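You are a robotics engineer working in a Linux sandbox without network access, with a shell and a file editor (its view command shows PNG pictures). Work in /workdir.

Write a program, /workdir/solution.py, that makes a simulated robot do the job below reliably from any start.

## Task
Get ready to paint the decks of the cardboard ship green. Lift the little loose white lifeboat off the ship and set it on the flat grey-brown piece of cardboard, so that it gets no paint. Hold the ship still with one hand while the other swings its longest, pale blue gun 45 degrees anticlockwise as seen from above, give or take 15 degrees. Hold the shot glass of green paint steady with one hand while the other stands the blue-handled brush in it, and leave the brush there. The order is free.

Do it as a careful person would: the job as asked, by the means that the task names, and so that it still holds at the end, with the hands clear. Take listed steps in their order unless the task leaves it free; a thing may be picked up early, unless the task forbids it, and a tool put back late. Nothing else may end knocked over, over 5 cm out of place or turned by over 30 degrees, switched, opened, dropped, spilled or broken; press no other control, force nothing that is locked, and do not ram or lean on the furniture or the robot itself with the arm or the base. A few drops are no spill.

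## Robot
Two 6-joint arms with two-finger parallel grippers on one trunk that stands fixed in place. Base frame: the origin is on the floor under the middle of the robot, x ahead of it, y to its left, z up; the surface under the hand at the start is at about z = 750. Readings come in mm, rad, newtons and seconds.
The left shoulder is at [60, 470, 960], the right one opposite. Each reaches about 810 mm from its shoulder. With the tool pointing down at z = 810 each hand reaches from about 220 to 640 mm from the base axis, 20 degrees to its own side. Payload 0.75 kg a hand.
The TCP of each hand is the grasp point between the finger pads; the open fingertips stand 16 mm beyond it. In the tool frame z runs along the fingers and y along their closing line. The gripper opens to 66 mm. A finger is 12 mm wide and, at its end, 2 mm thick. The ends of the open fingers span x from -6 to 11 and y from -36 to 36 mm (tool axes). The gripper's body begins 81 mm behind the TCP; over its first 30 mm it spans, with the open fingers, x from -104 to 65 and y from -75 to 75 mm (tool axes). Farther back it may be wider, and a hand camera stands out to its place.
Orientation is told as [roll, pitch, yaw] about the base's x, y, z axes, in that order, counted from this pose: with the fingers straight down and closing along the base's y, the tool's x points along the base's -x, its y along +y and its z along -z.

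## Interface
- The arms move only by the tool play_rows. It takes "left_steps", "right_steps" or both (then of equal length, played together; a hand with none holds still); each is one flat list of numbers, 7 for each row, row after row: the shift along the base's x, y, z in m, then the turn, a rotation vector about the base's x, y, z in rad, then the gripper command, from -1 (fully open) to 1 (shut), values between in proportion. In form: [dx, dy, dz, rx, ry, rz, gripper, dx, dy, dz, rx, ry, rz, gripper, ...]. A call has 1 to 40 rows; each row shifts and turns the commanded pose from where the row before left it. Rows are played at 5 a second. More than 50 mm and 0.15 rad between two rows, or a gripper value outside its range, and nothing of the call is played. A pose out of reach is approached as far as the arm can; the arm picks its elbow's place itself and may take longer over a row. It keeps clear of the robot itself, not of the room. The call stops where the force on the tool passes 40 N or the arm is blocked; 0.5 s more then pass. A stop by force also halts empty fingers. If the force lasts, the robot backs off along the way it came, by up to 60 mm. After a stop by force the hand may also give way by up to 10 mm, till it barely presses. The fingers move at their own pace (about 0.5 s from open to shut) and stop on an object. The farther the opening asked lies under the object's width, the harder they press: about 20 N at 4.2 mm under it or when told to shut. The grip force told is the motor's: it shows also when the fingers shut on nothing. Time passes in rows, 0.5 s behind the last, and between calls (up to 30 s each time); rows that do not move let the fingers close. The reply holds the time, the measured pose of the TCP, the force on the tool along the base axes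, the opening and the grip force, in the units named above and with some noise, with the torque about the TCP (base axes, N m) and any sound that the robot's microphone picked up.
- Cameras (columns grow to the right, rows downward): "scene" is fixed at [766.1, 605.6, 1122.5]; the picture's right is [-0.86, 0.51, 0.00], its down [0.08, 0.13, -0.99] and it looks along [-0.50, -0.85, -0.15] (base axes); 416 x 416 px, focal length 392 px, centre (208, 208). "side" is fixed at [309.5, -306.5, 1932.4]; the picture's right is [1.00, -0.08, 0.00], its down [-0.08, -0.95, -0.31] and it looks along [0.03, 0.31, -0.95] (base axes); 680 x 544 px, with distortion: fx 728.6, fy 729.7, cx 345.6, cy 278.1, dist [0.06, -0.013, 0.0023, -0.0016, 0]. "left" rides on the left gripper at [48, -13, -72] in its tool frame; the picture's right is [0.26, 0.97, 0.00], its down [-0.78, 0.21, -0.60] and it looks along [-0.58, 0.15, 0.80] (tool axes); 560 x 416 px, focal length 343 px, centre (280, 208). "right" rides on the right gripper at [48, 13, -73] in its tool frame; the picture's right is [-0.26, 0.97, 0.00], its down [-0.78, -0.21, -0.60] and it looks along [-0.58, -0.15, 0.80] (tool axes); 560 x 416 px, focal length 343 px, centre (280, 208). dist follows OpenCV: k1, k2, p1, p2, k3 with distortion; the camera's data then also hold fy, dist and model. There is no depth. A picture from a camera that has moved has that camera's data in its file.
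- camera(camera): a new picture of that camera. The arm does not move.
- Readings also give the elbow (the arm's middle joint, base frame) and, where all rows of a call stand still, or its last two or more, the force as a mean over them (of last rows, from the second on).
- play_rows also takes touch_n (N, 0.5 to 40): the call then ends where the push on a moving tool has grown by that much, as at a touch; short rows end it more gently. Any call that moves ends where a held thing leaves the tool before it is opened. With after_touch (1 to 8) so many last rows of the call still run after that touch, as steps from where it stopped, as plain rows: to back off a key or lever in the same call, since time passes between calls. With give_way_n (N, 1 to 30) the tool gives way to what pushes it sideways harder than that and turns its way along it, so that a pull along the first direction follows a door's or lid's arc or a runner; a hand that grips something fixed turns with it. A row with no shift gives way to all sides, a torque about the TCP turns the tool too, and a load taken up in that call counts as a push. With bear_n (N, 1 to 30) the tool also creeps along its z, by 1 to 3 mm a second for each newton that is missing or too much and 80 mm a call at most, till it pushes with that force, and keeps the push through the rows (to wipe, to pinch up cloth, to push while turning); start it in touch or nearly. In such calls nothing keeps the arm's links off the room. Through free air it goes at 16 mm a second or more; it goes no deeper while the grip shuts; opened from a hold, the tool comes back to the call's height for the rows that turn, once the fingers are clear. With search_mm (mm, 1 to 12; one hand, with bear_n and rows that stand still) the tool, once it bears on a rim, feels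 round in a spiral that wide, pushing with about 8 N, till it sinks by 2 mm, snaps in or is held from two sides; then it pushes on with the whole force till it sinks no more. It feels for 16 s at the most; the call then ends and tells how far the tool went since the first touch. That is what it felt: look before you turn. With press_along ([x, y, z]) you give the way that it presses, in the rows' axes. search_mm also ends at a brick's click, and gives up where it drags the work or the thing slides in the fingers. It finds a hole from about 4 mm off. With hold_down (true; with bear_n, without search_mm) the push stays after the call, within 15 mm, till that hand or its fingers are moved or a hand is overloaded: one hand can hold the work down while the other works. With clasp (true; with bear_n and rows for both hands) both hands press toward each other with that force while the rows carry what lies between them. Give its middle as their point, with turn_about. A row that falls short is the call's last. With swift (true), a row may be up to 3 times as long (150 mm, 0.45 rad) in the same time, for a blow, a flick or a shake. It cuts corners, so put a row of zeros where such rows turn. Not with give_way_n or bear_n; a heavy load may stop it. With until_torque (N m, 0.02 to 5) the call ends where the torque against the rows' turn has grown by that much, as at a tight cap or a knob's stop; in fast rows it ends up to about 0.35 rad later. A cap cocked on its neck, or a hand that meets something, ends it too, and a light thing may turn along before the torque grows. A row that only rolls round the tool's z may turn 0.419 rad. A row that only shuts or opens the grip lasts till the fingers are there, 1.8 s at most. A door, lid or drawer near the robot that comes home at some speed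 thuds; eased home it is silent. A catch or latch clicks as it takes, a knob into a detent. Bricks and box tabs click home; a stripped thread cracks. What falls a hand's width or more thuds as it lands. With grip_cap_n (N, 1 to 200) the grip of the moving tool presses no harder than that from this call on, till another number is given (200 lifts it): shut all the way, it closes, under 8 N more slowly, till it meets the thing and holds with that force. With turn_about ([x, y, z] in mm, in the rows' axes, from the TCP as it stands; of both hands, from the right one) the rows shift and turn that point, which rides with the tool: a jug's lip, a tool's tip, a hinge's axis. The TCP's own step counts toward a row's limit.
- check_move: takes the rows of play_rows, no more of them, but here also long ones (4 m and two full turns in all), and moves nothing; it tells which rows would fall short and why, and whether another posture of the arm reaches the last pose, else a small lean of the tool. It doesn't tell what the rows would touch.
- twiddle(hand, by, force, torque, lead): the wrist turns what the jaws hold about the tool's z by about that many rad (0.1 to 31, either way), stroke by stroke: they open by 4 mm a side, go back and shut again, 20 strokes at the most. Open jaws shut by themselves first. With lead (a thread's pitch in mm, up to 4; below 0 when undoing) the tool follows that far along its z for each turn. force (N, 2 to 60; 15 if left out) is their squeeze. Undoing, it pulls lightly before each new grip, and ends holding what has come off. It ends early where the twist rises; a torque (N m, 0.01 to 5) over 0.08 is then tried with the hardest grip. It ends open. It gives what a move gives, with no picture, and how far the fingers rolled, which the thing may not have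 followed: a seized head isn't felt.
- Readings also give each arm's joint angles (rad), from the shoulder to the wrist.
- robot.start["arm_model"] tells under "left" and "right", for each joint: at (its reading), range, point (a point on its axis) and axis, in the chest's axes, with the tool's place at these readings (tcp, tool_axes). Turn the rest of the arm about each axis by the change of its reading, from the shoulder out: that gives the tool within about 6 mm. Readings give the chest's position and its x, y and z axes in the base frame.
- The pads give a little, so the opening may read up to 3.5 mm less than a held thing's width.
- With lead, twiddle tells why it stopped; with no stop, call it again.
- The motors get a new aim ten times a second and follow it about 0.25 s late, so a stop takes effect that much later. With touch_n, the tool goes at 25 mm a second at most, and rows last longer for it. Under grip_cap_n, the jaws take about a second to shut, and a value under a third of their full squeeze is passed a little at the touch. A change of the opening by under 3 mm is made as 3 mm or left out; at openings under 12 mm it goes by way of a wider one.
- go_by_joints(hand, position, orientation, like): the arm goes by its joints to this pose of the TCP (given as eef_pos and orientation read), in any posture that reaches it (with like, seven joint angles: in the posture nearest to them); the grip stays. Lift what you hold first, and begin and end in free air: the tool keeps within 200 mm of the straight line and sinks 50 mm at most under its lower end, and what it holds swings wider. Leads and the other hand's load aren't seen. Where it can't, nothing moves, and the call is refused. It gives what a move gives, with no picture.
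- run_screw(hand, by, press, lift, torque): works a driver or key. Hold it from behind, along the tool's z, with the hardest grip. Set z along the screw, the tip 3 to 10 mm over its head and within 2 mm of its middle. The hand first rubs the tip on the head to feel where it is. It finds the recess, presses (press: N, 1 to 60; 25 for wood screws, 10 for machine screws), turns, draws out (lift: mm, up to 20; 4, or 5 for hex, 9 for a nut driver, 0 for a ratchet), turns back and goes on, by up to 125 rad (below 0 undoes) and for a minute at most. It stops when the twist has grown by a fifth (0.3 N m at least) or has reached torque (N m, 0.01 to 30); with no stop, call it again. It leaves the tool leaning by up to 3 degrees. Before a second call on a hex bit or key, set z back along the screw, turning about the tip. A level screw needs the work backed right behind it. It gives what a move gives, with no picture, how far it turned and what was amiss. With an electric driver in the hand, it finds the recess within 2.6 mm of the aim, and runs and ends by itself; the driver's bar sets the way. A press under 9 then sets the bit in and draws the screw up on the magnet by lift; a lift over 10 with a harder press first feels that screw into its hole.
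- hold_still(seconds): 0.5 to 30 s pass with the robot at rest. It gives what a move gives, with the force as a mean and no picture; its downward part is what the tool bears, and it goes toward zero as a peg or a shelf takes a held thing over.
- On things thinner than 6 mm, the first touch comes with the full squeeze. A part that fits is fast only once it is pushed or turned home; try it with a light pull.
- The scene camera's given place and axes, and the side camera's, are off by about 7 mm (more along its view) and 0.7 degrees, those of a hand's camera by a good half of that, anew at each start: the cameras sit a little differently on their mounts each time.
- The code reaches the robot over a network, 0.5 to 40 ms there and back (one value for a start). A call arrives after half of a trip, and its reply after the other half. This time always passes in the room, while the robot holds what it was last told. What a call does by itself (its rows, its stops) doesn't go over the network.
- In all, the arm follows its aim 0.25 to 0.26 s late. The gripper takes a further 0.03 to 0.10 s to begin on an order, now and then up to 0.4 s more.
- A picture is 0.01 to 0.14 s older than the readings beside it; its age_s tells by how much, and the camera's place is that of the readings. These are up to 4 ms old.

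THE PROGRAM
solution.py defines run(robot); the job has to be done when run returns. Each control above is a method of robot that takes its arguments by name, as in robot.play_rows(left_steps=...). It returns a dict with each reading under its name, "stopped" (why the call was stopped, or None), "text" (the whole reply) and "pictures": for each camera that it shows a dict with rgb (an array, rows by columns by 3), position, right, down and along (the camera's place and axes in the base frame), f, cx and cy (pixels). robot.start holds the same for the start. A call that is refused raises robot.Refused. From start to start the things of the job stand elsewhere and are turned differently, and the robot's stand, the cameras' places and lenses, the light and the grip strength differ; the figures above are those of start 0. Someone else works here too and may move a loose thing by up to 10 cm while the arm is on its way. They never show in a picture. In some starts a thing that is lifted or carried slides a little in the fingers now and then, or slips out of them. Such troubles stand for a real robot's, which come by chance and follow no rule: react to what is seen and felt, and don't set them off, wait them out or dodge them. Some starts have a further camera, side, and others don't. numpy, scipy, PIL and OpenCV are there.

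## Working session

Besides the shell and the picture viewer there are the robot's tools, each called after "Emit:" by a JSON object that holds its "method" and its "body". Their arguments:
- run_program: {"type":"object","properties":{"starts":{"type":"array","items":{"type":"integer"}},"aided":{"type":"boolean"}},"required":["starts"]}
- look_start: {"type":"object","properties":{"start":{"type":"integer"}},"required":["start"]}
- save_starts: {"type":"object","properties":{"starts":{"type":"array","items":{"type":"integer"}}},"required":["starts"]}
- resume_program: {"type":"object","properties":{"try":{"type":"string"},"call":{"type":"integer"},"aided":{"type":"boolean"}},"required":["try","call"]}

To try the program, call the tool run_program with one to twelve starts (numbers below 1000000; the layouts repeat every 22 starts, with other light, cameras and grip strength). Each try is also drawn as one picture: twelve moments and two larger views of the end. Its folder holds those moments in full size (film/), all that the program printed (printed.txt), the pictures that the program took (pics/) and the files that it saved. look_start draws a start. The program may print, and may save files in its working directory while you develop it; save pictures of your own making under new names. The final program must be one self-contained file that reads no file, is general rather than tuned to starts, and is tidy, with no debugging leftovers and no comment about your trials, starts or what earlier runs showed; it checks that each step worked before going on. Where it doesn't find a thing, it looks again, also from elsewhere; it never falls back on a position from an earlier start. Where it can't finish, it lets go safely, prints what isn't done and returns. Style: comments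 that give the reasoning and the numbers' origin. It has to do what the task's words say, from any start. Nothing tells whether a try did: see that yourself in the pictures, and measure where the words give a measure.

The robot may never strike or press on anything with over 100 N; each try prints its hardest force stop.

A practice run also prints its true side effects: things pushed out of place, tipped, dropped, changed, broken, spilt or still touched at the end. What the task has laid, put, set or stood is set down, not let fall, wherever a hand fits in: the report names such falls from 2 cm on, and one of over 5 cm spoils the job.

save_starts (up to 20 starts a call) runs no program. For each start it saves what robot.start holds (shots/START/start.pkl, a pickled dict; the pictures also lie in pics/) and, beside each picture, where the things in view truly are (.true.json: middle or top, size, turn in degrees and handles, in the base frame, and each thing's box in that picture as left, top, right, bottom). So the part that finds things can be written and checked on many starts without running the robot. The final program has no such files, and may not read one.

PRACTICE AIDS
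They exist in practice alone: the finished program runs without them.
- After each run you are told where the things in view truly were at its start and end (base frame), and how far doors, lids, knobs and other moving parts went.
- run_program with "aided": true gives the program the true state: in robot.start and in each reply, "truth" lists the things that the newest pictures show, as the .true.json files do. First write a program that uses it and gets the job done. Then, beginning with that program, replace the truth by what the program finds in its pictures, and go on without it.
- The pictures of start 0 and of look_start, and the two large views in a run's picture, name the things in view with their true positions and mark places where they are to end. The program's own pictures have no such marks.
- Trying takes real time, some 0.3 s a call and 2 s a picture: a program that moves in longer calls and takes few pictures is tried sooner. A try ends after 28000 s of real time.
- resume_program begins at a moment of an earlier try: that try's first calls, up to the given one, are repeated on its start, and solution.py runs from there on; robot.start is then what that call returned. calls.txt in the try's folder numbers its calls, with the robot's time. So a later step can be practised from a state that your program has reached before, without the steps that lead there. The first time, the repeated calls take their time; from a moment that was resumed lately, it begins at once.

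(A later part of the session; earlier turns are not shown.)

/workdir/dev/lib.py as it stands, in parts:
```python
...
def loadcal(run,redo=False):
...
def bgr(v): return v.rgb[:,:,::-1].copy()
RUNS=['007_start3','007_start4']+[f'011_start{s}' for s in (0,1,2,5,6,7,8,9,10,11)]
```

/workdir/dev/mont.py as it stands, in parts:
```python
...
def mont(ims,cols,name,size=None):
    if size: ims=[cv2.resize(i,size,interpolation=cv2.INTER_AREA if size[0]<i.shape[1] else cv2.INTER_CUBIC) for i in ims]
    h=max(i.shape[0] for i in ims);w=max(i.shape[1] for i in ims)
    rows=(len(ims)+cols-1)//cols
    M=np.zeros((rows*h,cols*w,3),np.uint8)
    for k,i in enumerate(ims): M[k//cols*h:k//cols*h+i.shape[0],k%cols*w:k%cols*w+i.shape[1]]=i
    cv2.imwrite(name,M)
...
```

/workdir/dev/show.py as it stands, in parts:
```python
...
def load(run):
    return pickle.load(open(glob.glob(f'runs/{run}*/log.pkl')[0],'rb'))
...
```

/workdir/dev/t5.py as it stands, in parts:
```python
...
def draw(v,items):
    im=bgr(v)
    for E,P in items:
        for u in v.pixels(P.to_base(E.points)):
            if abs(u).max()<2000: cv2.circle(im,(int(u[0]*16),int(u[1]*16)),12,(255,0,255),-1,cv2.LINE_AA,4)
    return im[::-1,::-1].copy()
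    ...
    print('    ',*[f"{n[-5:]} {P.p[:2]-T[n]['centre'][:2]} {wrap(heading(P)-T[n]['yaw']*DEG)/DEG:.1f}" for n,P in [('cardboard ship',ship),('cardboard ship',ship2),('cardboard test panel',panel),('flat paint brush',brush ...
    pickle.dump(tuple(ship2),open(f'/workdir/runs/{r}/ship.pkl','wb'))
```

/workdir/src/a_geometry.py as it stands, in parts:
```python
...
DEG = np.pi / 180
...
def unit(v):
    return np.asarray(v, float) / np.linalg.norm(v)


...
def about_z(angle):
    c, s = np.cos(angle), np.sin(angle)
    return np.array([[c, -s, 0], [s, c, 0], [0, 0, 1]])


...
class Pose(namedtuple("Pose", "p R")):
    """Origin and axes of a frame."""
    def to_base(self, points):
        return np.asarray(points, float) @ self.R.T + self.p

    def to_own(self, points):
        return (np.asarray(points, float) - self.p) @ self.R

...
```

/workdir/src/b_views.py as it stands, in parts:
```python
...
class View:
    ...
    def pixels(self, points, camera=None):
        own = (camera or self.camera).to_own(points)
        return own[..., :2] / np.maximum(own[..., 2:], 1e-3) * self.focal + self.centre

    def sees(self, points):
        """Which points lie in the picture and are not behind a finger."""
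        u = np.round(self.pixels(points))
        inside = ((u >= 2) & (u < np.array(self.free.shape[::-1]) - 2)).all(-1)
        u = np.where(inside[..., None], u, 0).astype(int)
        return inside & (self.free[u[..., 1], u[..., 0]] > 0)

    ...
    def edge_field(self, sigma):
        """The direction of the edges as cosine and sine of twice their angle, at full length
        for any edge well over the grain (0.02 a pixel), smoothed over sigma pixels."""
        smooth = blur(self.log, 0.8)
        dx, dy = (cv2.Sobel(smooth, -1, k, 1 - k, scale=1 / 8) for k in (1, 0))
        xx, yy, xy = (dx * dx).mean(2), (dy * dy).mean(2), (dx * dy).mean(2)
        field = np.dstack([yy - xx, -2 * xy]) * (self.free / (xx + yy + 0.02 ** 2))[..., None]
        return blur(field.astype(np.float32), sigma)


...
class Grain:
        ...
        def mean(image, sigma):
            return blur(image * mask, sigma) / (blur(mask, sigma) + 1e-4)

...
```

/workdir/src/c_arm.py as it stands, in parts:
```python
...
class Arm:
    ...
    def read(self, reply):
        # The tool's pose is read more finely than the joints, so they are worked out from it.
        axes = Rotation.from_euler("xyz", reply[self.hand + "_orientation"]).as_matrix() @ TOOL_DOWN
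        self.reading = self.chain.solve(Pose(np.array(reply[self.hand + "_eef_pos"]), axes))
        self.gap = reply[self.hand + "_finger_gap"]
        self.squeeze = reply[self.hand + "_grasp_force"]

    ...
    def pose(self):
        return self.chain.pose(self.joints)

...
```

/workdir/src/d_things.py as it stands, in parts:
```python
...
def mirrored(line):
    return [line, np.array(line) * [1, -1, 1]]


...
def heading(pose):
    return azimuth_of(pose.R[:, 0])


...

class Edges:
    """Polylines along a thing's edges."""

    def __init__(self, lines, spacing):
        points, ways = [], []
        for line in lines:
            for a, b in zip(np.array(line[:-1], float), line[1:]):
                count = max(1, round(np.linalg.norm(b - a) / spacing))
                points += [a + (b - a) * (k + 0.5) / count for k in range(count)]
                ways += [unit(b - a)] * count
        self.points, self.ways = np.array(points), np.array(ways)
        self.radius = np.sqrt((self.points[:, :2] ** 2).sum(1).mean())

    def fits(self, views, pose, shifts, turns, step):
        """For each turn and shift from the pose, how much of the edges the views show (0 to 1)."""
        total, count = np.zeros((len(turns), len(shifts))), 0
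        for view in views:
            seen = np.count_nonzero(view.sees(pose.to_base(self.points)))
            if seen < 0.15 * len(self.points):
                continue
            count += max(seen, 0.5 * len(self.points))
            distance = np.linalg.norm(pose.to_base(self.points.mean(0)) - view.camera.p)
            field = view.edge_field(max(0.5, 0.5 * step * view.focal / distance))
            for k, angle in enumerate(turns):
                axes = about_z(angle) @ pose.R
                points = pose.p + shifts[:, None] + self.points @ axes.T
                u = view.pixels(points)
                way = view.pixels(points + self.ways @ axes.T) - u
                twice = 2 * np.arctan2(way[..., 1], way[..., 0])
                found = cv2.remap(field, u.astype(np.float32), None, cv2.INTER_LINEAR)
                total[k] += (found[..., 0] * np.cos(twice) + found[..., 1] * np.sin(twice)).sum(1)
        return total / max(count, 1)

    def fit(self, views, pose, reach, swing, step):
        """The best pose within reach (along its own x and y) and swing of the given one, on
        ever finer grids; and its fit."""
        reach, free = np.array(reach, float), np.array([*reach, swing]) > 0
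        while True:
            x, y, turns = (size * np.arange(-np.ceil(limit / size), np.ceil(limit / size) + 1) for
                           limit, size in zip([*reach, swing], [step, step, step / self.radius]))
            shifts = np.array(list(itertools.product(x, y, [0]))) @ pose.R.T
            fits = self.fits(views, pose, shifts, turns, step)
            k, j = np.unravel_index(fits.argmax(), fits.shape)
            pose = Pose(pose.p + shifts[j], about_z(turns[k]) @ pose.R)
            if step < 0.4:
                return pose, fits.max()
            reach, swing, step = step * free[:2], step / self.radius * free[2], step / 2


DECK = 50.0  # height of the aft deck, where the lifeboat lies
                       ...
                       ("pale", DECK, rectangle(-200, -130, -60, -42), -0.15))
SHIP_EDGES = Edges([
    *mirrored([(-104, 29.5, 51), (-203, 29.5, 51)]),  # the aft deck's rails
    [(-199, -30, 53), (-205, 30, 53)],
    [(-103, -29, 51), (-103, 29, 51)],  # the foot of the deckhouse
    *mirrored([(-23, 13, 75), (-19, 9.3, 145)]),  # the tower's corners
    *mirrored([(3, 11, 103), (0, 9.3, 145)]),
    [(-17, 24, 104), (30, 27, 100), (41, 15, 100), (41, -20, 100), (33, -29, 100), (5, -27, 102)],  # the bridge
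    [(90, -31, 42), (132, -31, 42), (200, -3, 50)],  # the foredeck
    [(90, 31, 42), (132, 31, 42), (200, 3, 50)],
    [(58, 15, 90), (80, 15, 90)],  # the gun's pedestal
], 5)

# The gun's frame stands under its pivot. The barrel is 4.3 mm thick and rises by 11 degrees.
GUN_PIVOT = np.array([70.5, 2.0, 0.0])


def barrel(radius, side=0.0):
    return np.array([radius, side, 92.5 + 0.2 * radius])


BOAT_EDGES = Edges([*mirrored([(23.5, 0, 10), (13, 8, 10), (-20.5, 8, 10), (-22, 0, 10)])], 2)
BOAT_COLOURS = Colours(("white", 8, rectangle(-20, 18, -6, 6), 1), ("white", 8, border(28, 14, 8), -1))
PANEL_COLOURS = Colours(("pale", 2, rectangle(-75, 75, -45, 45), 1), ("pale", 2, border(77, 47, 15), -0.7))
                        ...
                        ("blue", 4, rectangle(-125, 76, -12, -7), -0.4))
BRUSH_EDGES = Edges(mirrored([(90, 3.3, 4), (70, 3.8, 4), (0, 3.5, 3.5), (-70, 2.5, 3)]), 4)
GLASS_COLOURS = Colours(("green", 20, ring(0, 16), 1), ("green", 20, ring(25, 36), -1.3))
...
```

```bash
cd /workdir && cat > dev/t6.py <<'EOF'
from t5 import *
from scipy.optimize import minimize
# refine each segment of the ship model over all logs
data=[]
for r in RUNS:
    cal,V,D=loadcal(r); P=Pose(*pickle.load(open(f'/workdir/runs/{r}/ship.pkl','rb')))
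    V=[v for v in V if not (r=='011_start7' and v.tag!='s')]
    keep=[]
    for v in V:
        if v.sees(P.to_base(SHIP_EDGES.points)).mean()>.15:
            f=v.edge_field(.8).astype(np.float16); v.log=None; v.rgb=None; keep.append((v,f))
    data.append([P,keep])
def segscore(a,b,data,n=14):
    pts=a+(b-a)*((np.arange(n)+.5)/n)[:,None]; w=unit(b-a); s=c=0
    for P,keep in data:
        for v,f in keep:
            X=P.to_base(pts); u=v.pixels(X); d=v.pixels(X+P.R@w)-u; t=2*np.arctan2(d[:,1],d[:,0])
            ok=(u>0).all(1)&(u[:,0]<558)&(u[:,1]<414)
            if not ok.any(): continue
            u=u[ok];t=t[ok];i=u.astype(int);fr=u-i
            g=sum(f[i[:,1]+dy,i[:,0]+dx].astype(np.float32)*((fr[:,0] if dx else 1-fr[:,0])*(fr[:,1] if dy else 1-fr[:,1]))[:,None] for dx in (0,1) for dy in (0,1))
            wt=1 if v.tag=='s' else 4
            s+=wt*(g[:,0]*np.cos(t)+g[:,1]*np.sin(t)).sum(); c+=wt*(v.free[i[:,1],i[:,0]]>0).sum()
    return s/max(c,1)
segs=[((-104,29.5,51),(-203,29.5,51)),((-104,-29.5,51),(-203,-29.5,51)),((-199,-30,53),(-205,30,53)),((-103,-29,51),(-103,29,51)),
((-23,13,75),(-19,9.3,145)),((-23,-13,75),(-19,-9.3,145)),((3,11,103),(0,9.3,145)),((3,-11,103),(0,-9.3,145)),
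((-17,24,104),(30,27,100)),((41,15,100),(41,-20,100)),((33,-29,100),(5,-27,102)),((90,-31,42),(132,-31,42)),((132,-31,42),(200,-3,50)),((90,31,42),(132,31,42)),((132,31,42),(200,3,50)),((58,15,90),(80,15,90)),
((-10,35,80),(35,35,80)),((-124,40,2),(-124,66,2)),((-92,70,2),(-120,70,2)),((56,70,2),(84,70,2)),((-24,13,147),(3,13,147)),((58,15,90),(58,-12,90)),((30,27,100),(35,29,72))]
for a,b in segs[int(sys.argv[1])::2]:
    a,b=np.array(a,float),np.array(b,float); w=unit(b-a); n1=unit(np.cross(w,[0.3,0.2,1] if abs(w[2])<.8 else [1,0,0])); n2=np.cross(w,n1)
    g=lambda x:(a+x[0]*n1+x[1]*n2,b+x[2]*n1+x[3]*n2)
    best=max(((segscore(*g([p,q,p,q]),data[:3]),p,q) for p in np.arange(-4,4.1,1) for q in np.arange(-5,5.1,1.25)))
    x0=np.array([best[1],best[2]]*2)
    r=minimize(lambda x:-segscore(*g(x),data),x0,method='Nelder-Mead',options=dict(initial_simplex=np.r_[[x0],x0+np.eye(4)*1.0],xatol=.15,fatol=.002,maxfev=110))
    print(a,b,'%.2f'%segscore(a,b,data),'->',*np.round(g(r.x),1),'%.2f'%-r.fun,flush=True)
EOF
cd dev; python3 t6.py 0 > /tmp/o0 & python3 t6.py 1 > /tmp/o1; wait; cat /tmp/o0 /tmp/o1
```

```text
[-104.    29.5   51. ] [-203.    29.5   51. ] 0.83 -> [-104.    30.4   50.1] [-203.    28.2   52.1] 0.87
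[-199.  -30.   53.] [-205.   30.   53.] 0.52 -> [-199.1  -30.    52.9] [-210.1   29.5   55.8] 0.85
[-23.  13.  75.] [-19.    9.3 145. ] 0.57 -> [-24.2  15.7  75.2] [-18.3   9.8 145. ] 0.70
[  3.  11. 103.] [  0.    9.3 145. ] 0.64 -> [  3.2  12.8 103.1] [  0.1  10.8 145.1] 0.77
[-17.  24. 104.] [ 30.  27. 100.] 0.40 -> [-17.1  26.2 105.1] [ 30.   29.8 101.7] 0.68
[ 33. -29. 100.] [  5. -27. 102.] 0.60 -> [ 33.2 -27.2 101. ] [  5.1 -26.4 103.2] 0.70
[132. -31.  42.] [200.  -3.  50.] 0.09 -> [124.7 -16.8  54.6] [207.6 -20.7  47.5] 0.44
[132.  31.  42.] [200.   3.  50.] 0.11 -> [134.7  37.4  41.2] [201.9  10.5  59.9] 0.53
[-10.  35.  80.] [35. 35. 80.] 0.30 -> [-10.   28.8  86.4] [35.  32.1 86. ] 0.78
[-92.  70.   2.] [-120.   70.    2.] 0.61 -> [-92.   70.3   2.6] [-120.    69.8    3. ] 0.62
[-24.  13. 147.] [  3.  13. 147.] 0.07 -> [-24.   14.3 146.2] [  3.   13.  143.8] 0.51
[ 30.  27. 100.] [35. 29. 72.] 0.30 -> [ 33.1  29.9 100.8] [34.4 31.5 72.1] 0.57
[-104.   -29.5   51. ] [-203.   -29.5   51. ] 0.70 -> [-104.   -29.3   51.1] [-203.   -32.2   49.2] 0.76
[-103.  -29.   51.] [-103.   29.   51.] 0.65 -> [-100.4  -29.    51.9] [-101.1   29.    51.9] 0.65
[-23. -13.  75.] [-19.   -9.3 145. ] 0.52 -> [-24.7 -12.8  75.1] [-21.2  -7.6 145. ] 0.64
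[  3. -11. 103.] [  0.   -9.3 145. ] 0.28 -> [  2.5 -13.2 103. ] [ -2.  -11.  144.9] 0.37
[ 41.  15. 100.] [ 41. -20. 100.] 0.26 -> [ 42.6  15.  100.9] [ 42.1 -20.  100.4] 0.30
[ 90. -31.  42.] [132. -31.  42.] 0.35 -> [ 90.  -26.4  45.4] [132.  -25.6  47.6] 0.44
[90. 31. 42.] [132.  31.  42.] 0.38 -> [90.  34.6 44.7] [132.   33.9  48.3] 0.46
[58. 15. 90.] [80. 15. 90.] 0.03 -> [58.  11.7 89.1] [80.  15.4 93.8] 0.34
[-124.   40.    2.] [-124.   66.    2.] 0.54 -> [-123.4   40.     2.4] [-124.1   66.     2.6] 0.56
[56. 70.  2.] [84. 70.  2.] 0.46 -> [56.  70.2  4.9] [84.  72.   1.5] 0.59
[58. 15. 90.] [ 58. -12.  90.] -0.06 -> [60.6 15.  92.3] [ 60.2 -12.   92.6] 0.05
```

```bash
cd /workdir && python3 - <<'EOF'
s=open('src/d_things.py').read()
i=s.index('SHIP_EDGES = Edges([');j=s.index("# The gun's frame")
s=s[:i]+'''SHIP_EDGES = Edges([
    [(-104, 30.4, 50), (-203, 28.2, 52)], [(-104, -29.3, 51), (-203, -32.2, 49)],  # aft rails
    [(-199.1, -30, 53), (-210.1, 29.5, 56)],
    [(-100.4, -29, 52), (-101.1, 29, 52)],  # foot of the deckhouse
    [(-24.2, 15.7, 75), (-18.3, 9.8, 145)], [(-24.7, -12.8, 75), (-21.2, -7.6, 145)],  # tower
    [(3.2, 12.8, 103), (0.1, 10.8, 145)], [(-24, 14.3, 146), (3, 13, 144)],
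    [(-17, 26.2, 105), (31, 29.8, 101.5), (34.4, 31.5, 72)],  # bridge
    [(33.2, -27.2, 101), (5, -26.4, 103)], [(42.6, 15, 101), (42.1, -20, 100.4)],
    [(-10, 28.8, 86.4), (35, 32.1, 86)],
    [(90, -26.4, 45.4), (132, -25.6, 47.6)], [(90, 34.6, 44.7), (132, 33.9, 48.3)],  # foredeck
    [(-123.4, 40, 2.5), (-124, 66, 2.5)], [(-120, 70, 2.5), (-92, 70.3, 2.5)],  # feet
    [(56, 70.5, 3), (84, 71.5, 2.5)],
], 4)

'''+s[j:]
s=s.replace('''BOAT_EDGES =''','''GUN_EDGES = Edges([[barrel(14, side), barrel(74, side)] for side in (-2.2, 2.2)], 2)
BOAT_EDGES =''')
open('src/d_things.py','w').write(s)
EOF
cat > dev/t7.py <<'EOF'
from t5 import *
ims=[]
for r in RUNS[int(sys.argv[1])::2]:
    cal,V,D=loadcal(r); P=Pose(*pickle.load(open(f'/workdir/runs/{r}/ship.pkl','rb')))
    S=[v for v in V if v.tag=='s']; W={v.tag:v for v in V}
    P,f=SHIP_EDGES.fit(S,P,(3,3),1*DEG,1.5); pickle.dump(tuple(P),open(f'/workdir/runs/{r}/ship.pkl','wb'))
    o=[]
    for t in ('b','d','e','k','de'):
        Q,g=SHIP_EDGES.fit([W[x] for x in t],P,(6,6),3*DEG,2); o.append(f'{t} {g:.2f} {P.to_own(Q.p)[:2]} {(heading(Q)-heading(P))/DEG:.1f}')
        if t=='k': K=Q
    print(r,'%.2f'%f,*o)
    G=Pose(K.to_base(GUN_PIVOT),K.R); G2,g=GUN_EDGES.fit([W['k']],G,(0,0),80*DEG,2)
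    G3,g3=GUN_EDGES.fit(S+[W['k']],Pose(P.to_base(GUN_PIVOT),P.R),(0,3),5*DEG,1)
    t=time.time();B,b=BOAT_EDGES.fit([W['d']],Pose(P.to_base([-152,0,DECK]),P.R),(36,24),np.pi,2);t=time.time()-t
    B2,b2=BOAT_EDGES.fit([W['b']],Pose(P.to_base([-152,0,DECK]),P.R),(36,24),np.pi,2)
    print('     gun %.1f %.2f'%((heading(G2)-heading(K))/DEG,g),P.to_own(G3.p),'%.1f %.2f'%((heading(G3)-heading(P))/DEG,g3),'boat d',P.to_own(B.p),'%.1f %.2f'%(heading(B)/DEG,b),'b',P.to_own(B2.p),'%.1f %.2f'%(heading(B2)/DEG,b2),round(t,1))
    if len(ims)<6: ims+=[draw(W['k'],[(SHIP_EDGES,K),(GUN_EDGES,G2)]),draw(W['d'],[(SHIP_EDGES,P),(BOAT_EDGES,B)])]
if sys.argv[1]=='0': mont(ims,3,'/workdir/view/a.png')
EOF
cd dev; python3 t7.py 0 > /tmp/o0 & python3 t7.py 1 > /tmp/o1; wait; cat /tmp/o0 /tmp/o1
```

```text
007_start3 0.63 b 0.70 [-0.75  0.25] -0.3 d 0.69 [0.   0.74] 0.1 e 0.65 [0.   0.25] -0.1 k 0.73 [0.  0.5] -0.1 de 0.67 [-0.75  0.5 ] 0.0
     gun -5.7 0.93 [70.5  0.5  0. ] 0.6 0.93 boat d [-128.29   -8.48   50.  ] 172.4 0.67 b [-120.25   -8.24   50.  ] 176.0 0.69 0.4
011_start0 0.63 b 0.71 [-0.75  0.25] -0.1 d 0.70 [-0.5   0.25] 0.3 e 0.66 [-3.25  0.75] 0.4 k 0.74 [-0.75 -0.75] 0.5 de 0.67 [-0.5   0.25] 0.3
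     gun -5.1 0.92 [70.47 -2.25  0.  ] -0.6 0.93 boat d [-127.42   -9.57   50.  ] 172.4 0.70 b [-121.95   10.5    50.  ] -13.3 0.62 0.4
011_start2 0.60 b 0.70 [-3.25 -0.25] -0.3 d 0.69 [-0.25 -0.5 ] -0.3 e 0.66 [-0.   -0.51] -0.4 k 0.71 [-0.5  0. ] 0.0 de 0.68 [-0.25 -0.5 ] -0.4
     gun -5.7 0.92 [70.44 -2.5   0.  ] -1.2 0.94 boat d [-126.44   -7.18   50.  ] 165.0 0.70 b [-117.94   -6.18   50.  ] 173.9 0.65 0.4
011_start6 0.65 b 0.71 [-0.25 -0.25] 0.0 d 0.69 [0. 0.] 0.1 e 0.66 [ 0.5  -0.25] 0.5 k 0.75 [ 0.25 -0.  ] 0.1 de 0.67 [0.25 0.  ] 0.1
     gun -1.8 0.92 [70.5  1.   0. ] 0.3 0.89 boat d [-125.01  -12.3    50.  ] 81.9 0.84 b [-117.24   -9.45   50.  ] 173.0 0.72 0.4
011_start8 0.61 b 0.71 [-1.   -0.25] -0.5 d 0.72 [-0.5  0.5] 0.0 e 0.68 [-0.5   0.25] 0.0 k 0.72 [-0.75  0.25] 0.0 de 0.71 [-0.5   0.25] 0.0
     gun -2.1 0.93 [70.5   0.75  0.  ] 0.3 0.91 boat d [-126.49   11.23   50.  ] -6.6 0.71 b [-118.32   -8.73   50.  ] 173.9 0.70 0.4
011_start10 0.60 b 0.72 [-0.5 -0. ] -0.4 d 0.71 [-0.25  0.5 ] 0.1 e 0.69 [-0.    0.25] -0.1 k 0.71 [-0.75 -0.  ] 0.3 de 0.70 [-0.25  0.5 ] 0.0
     gun -0.9 0.94 [70.5  2.   0. ] 0.0 0.93 boat d [-126.92   -7.09   50.  ] 171.9 0.68 b [-118.97   -8.72   50.  ] 175.5 0.71 0.4
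007_start4 0.65 b 0.72 [-0.25  0.25] 0.0 d 0.71 [0.   0.25] 0.1 e 0.68 [-0.25  0.25] 0.0 k 0.57 [-1.49  0.23] -2.1 de 0.70 [-0.    0.25] 0.1
     gun 0.0 0.96 [70.51 -2.25  0.  ] 1.8 0.86 boat d [-126.08   -8.23   50.  ] 166.6 0.67 b [-119.47   -9.01   50.  ] 174.5 0.73 0.4
011_start1 0.58 b 0.73 [-0.5  0.5] 0.0 d 0.71 [-0.75  0.5 ] 0.1 e 0.66 [-0.51  0.75] 0.4 k 0.75 [-0.5   0.75] 0.3 de 0.69 [-0.75  0.75] 0.3
     gun -1.2 0.93 [70.5  1.5  0. ] 0.6 0.85 boat d [-125.46   -7.55   50.  ] 166.6 0.56 b [-118.09   -9.     50.  ] 171.0 0.67 0.4
011_start5 0.62 b 0.70 [-0.5 -0.5] -0.5 d 0.70 [0.5 0. ] 0.0 e 0.64 [-0.5  -0.25] 0.0 k 0.75 [-0.   -0.25] -0.1 de 0.67 [-0.25  0.  ] 0.0
     gun -5.7 0.91 [70.5 -2.   0. ] 0.6 0.85 boat d [-126.29   -8.4    50.  ] 171.2 0.67 b [-119.      9.97   50.  ] -4.8 0.62 0.4
011_start7 0.61 b 0.74 [-0.25 -0.  ] 0.0 d 0.67 [-0.25 -0.  ] 0.1 e 0.64 [0.5 0. ] 0.3 k 0.69 [-0.5  -0.25] 0.3 de 0.65 [0.25 0.25] 0.1
     gun -5.4 0.91 [70.5   1.75  0.  ] -0.3 0.87 boat d [-124.74   -8.74   50.  ] 81.0 0.82 b [-120.05    4.25   50.  ] 2.3 0.60 0.3
011_start9 0.64 b 0.69 [-0.75  0.5 ] -0.1 d 0.72 [-0.5  0.5] 0.1 e 0.68 [-0.5   0.24] -0.4 k 0.76 [0.  0.5] 0.1 de 0.70 [-0.5   0.25] 0.0
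     gun -7.0 0.89 [70.5   1.25  0.  ] 0.6 0.91 boat d [-123.57   -8.76   50.  ] 170.0 0.67 b [-117.83   -8.5    50.  ] 172.6 0.64 0.3
011_start11 0.64 b 0.72 [-0.5 -0. ] 0.1 d 0.67 [ 0.25 -0.75] 0.3 e 0.66 [-3.25 -0.02] 0.8 k 0.75 [-0.5 -0.5] 0.1 de 0.65 [-0.  -0.5] 0.3
     gun -6.1 0.92 [70.5  1.   0. ] 0.3 0.90 boat d [-126.92   -9.34   50.  ] 173.3 0.67 b [-118.25   -9.99   50.  ] 173.3 0.62 0.3
```

View /workdir/view/a.png

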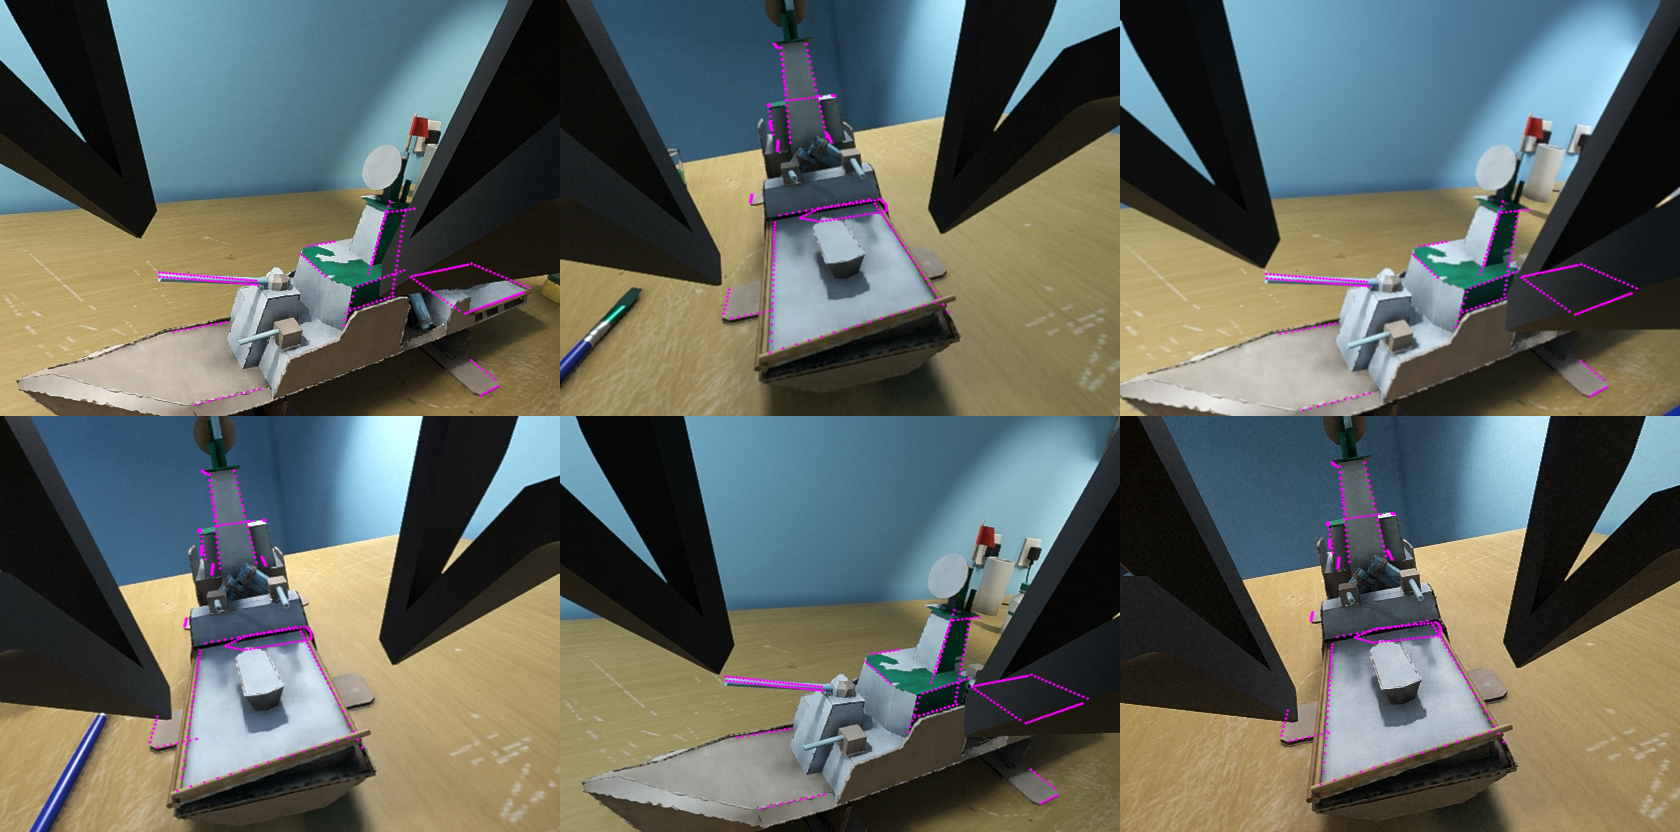

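```bash
cd /workdir && cat > dev/t8.py <<'EOF'
from t5 import *
ims=[]
for r in RUNS:
    cal,V,D=loadcal(r); P=Pose(*pickle.load(open(f'/workdir/runs/{r}/ship.pkl','rb')));W={v.tag:v for v in V}
    v=W['d']; u=v.pixels(P.to_base([-140,0,55])).astype(int); sl=np.s_[max(0,u[1]-65):u[1]+65,u[0]-65:u[0]+65]
    f=v.edge_field(.5); m=np.clip(np.hypot(f[...,0],f[...,1])*255,0,255).astype(np.uint8)
    ims+=[bgr(v)[sl][::-1,::-1],cv2.cvtColor(m[sl][::-1,::-1],cv2.COLOR_GRAY2BGR)]
mont([cv2.resize(i,None,fx=2,fy=2) for i in ims],6,'/workdir/view/a.png')
EOF
python3 dev/t8.py
```

```text
(no output)
```

View /workdir/view/a.png

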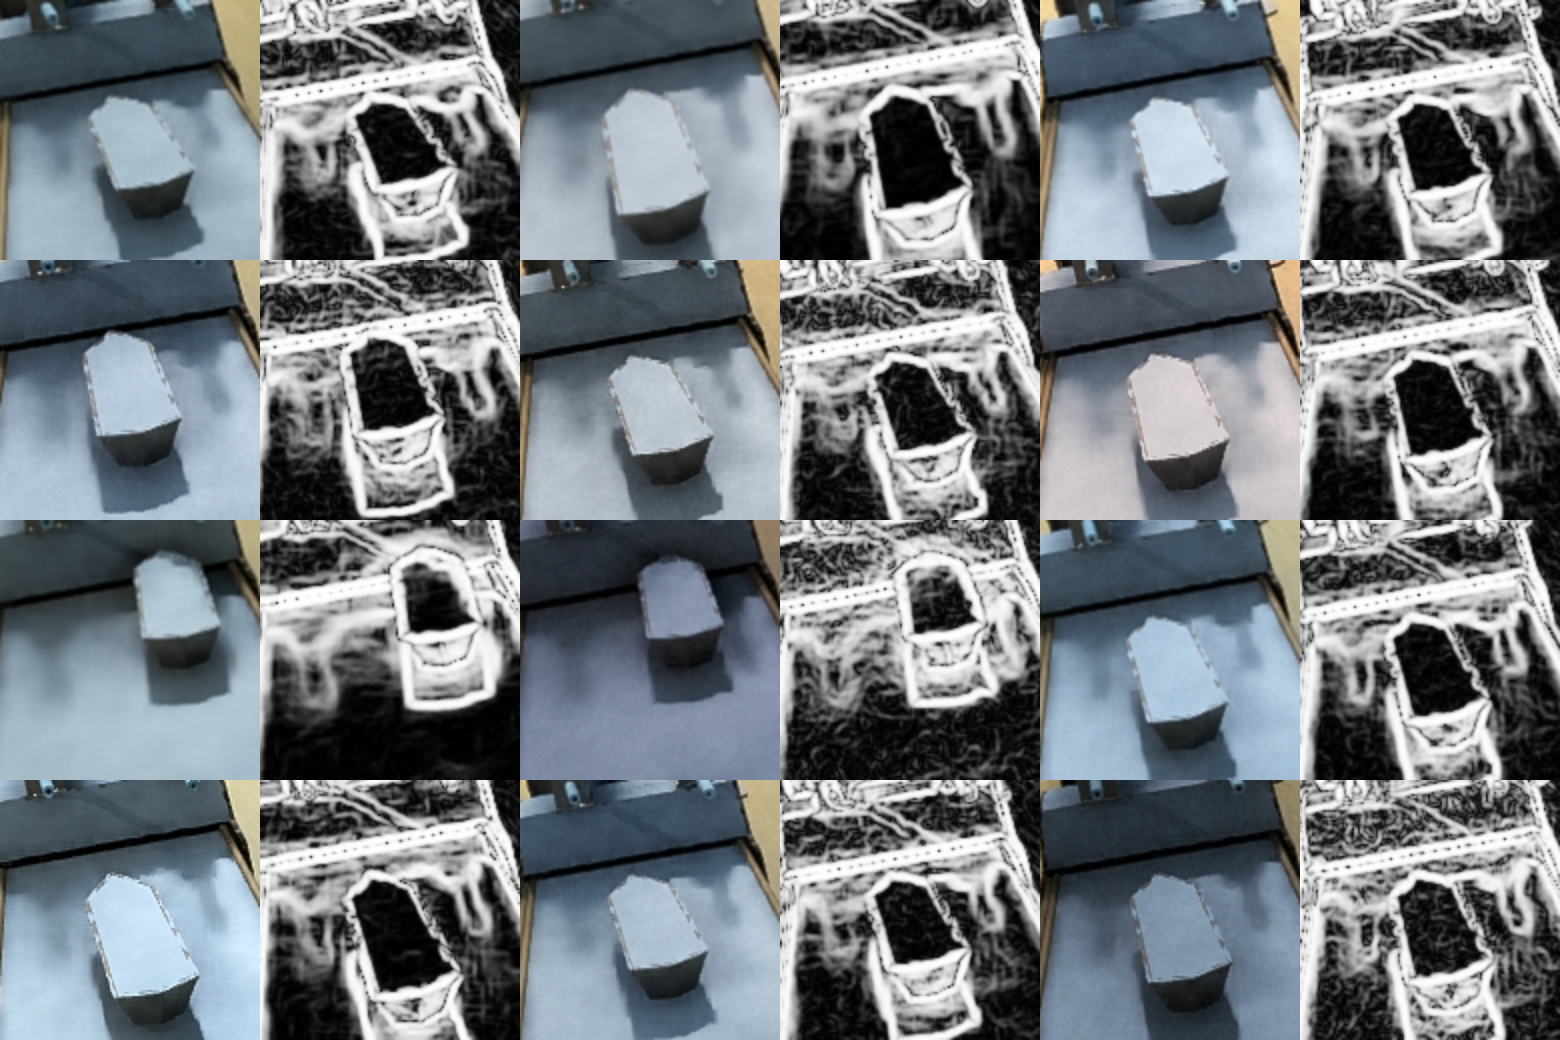

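```bash
cd /workdir && python3 - <<'EOF'
s=open('src/d_things.py').read()
i=s.index('class Edges:');j=s.index('    def fit(self')
s=s[:i]+'''class Edges:
    """Polylines along a thing's edges, or along the middle of round rods of some thickness;
    and, if given, points at which its surface is plain."""

    def __init__(self, lines, spacing, thickness=0.0, plain=()):
        points, ways = [], []
        for line in lines:
            for a, b in zip(np.array(line[:-1], float), line[1:]):
                count = max(1, round(np.linalg.norm(b - a) / spacing))
                points += [a + (b - a) * (k + 0.5) / count for k in range(count)]
                ways += [unit(b - a)] * count
        self.points, self.ways = np.array(points), np.array(ways)
        self.thickness, self.plain = thickness, np.array(plain)
        self.radius = np.sqrt((self.points[:, :2] ** 2).sum(1).mean())

    def shown(self, view, field, origins, axes):
        """For each of the origins, the sum over all points of how well the edges agree."""
        def read(pixels):
            return cv2.remap(field, pixels.astype(np.float32), None, cv2.INTER_LINEAR)

        points = origins + self.points @ axes.T
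        u = view.pixels(points)
        way = view.pixels(points + self.ways @ axes.T) - u
        angle = np.arctan2(way[..., 1], way[..., 0])
        if self.thickness:
            half = self.thickness / 2 * view.focal / view.camera.to_own(points)[..., 2:]
            aside = half * np.dstack([-np.sin(angle), np.cos(angle)])
            found = (read(u + aside) + read(u - aside)) / 2
        else:
            found = read(u)
        total = (found[..., 0] * np.cos(2 * angle) + found[..., 1] * np.sin(2 * angle)).sum(1)
        if len(self.plain):
            total -= len(self.points) * read(view.pixels(origins + self.plain @ axes.T))[..., 2].mean(1)
        return total

    def fits(self, views, pose, shifts, turns, step):
        """For each turn and shift from the pose, how much of the edges the views show (0 to 1)."""
        total, count = np.zeros((len(turns), len(shifts))), 0
        for view in views:
            seen = np.count_nonzero(view.sees(pose.to_base(self.points)))
            if seen < 0.15 * len(self.points):
                continue
            count += max(seen, 0.5 * len(self.points))
            distance = np.linalg.norm(pose.to_base(self.points.mean(0)) - view.camera.p)
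            field = view.edge_field(max(0.5, 0.4 * step * view.focal / distance))
            for k, angle in enumerate(turns):
                total[k] += self.shown(view, field, pose.p + shifts[:, None], about_z(angle) @ pose.R)
        return total / max(count, 1)

'''+s[j:]
i=s.index('def barrel(');j=s.index('BOAT_COLOURS')
s=s[:i]+'''def barrel(radius):
    return np.array([radius, 0, 92.5 + 0.2 * radius])


GUN_EDGES = Edges([[barrel(14), barrel(73)]], 2, thickness=4.4)
BOAT_EDGES = Edges(mirrored([(23.5, 0, 10), (13, 8, 10), (-20.5, 8, 10), (-22, 0, 10)]), 2,
                   plain=list(itertools.product(range(-15, 10, 3), (-3.5, 0, 3.5), [10])))
'''+s[j:]
s=s.replace("BRUSH_EDGES = Edges(mirrored([(90, 3.3, 4), (70, 3.8, 4), (0, 3.5, 3.5), (-70, 2.5, 3)]), 4)","BRUSH_EDGES = Edges([[(90, 0, 3.8), (-40, 0, 3.4)]], 4, thickness=7.2)")
open('src/d_things.py','w').write(s)
s=open('src/b_views.py').read()
s=s.replace('''        """The direction of the edges as cosine and sine of twice their angle, at full length
        for any edge well over the grain (0.02 a pixel), smoothed over sigma pixels."""''','''        """Cosine and sine of twice the edges' angle, and 1; all three times a strength that is
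        full for any edge well over the grain (0.02 a pixel), and smoothed over sigma pixels."""''')
s=s.replace("np.dstack([yy - xx, -2 * xy])","np.dstack([yy - xx, -2 * xy, xx + yy])")
open('src/b_views.py','w').write(s)
s=open('dev/t7.py').read()
s=s.replace("for t in ('b','d','e','k','de'):","for t in ('k',):").replace("    print(r,'%.2f'%f,*o)\n","").replace("print('     gun","print(r,'gun")
open('dev/t7.py','w').write(s)
EOF
cd dev; python3 t7.py 0 > /tmp/o0 & python3 t7.py 1 > /tmp/o1; wait; cat /tmp/o0 /tmp/o1
```

```text
007_start3 gun -4.9 0.90 [70.48 -2.5   0.  ] 0.6 0.94 boat d [-152.2    -0.28   50.  ] 92.0 0.54 b [-153.57    0.56   50.  ] 92.0 0.60 0.5
011_start0 gun -4.3 0.90 [70.49 -1.5   0.  ] 0.0 0.94 boat d [-152.88   -0.87   50.  ] 91.0 0.48 b [-153.48   -0.19   50.  ] 93.7 0.57 0.4
011_start2 gun -4.9 0.91 [70.48 -2.25  0.  ] 0.6 0.94 boat d [-152.16   -0.78   50.  ] 90.8 0.48 b [-153.78    0.28   50.  ] 90.8 0.50 0.4
011_start6 gun -5.8 0.88 [70.51 -2.5   0.  ] 0.9 0.88 boat d [-125.76  -12.26   50.  ] 81.0 0.68 b [-153.44   -0.43   50.  ] 90.7 0.61 0.4
011_start8 gun -5.5 0.88 [70.48 -2.5   0.  ] 0.3 0.91 boat d [-152.7    -0.34   50.  ] 89.8 0.51 b [-154.06    0.5    50.  ] 90.7 0.54 0.4
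011_start10 gun -3.4 0.91 [70.51 -2.5   0.  ] 1.8 0.92 boat d [-151.94   -0.5    50.  ] 90.6 0.51 b [-153.04    0.37   50.  ] 91.4 0.57 0.4
007_start4 gun 1.5 0.95 [70.49 -1.75  0.  ] 0.9 0.87 boat d [-152.39   -0.81   50.  ] 90.5 0.55 b [-153.53    0.31   50.  ] 91.4 0.57 0.5
011_start1 gun -4.9 0.90 [70.51 -2.5   0.  ] 1.8 0.85 boat d [-142.25   -0.02   50.  ] 88.8 0.61 b [-153.53    0.31   50.  ] 91.4 0.56 0.4
011_start5 gun -4.9 0.89 [70.49 -2.    0.  ] 0.3 0.85 boat d [-152.14   -0.78   50.  ] 90.7 0.50 b [-153.75    0.03   50.  ] 92.5 0.54 0.4
011_start7 gun -4.3 0.90 [70.51 -2.5   0.  ] 1.5 0.84 boat d [-125.   -9.   50.] 81.0 0.61 b [-153.22   -0.16   50.  ] 89.8 0.52 0.4
011_start9 gun -6.1 0.87 [70.48 -2.5   0.  ] 0.6 0.92 boat d [-153.22   -0.16   50.  ] 90.4 0.52 b [-153.13   -0.89   50.  ] 89.5 0.49 0.4
011_start11 gun -5.5 0.90 [70.5  -1.75  0.  ] 0.6 0.89 boat d [-152.51   -1.82   50.  ] 90.2 0.41 b [-153.66   -0.71   50.  ] 91.9 0.52 0.5
```

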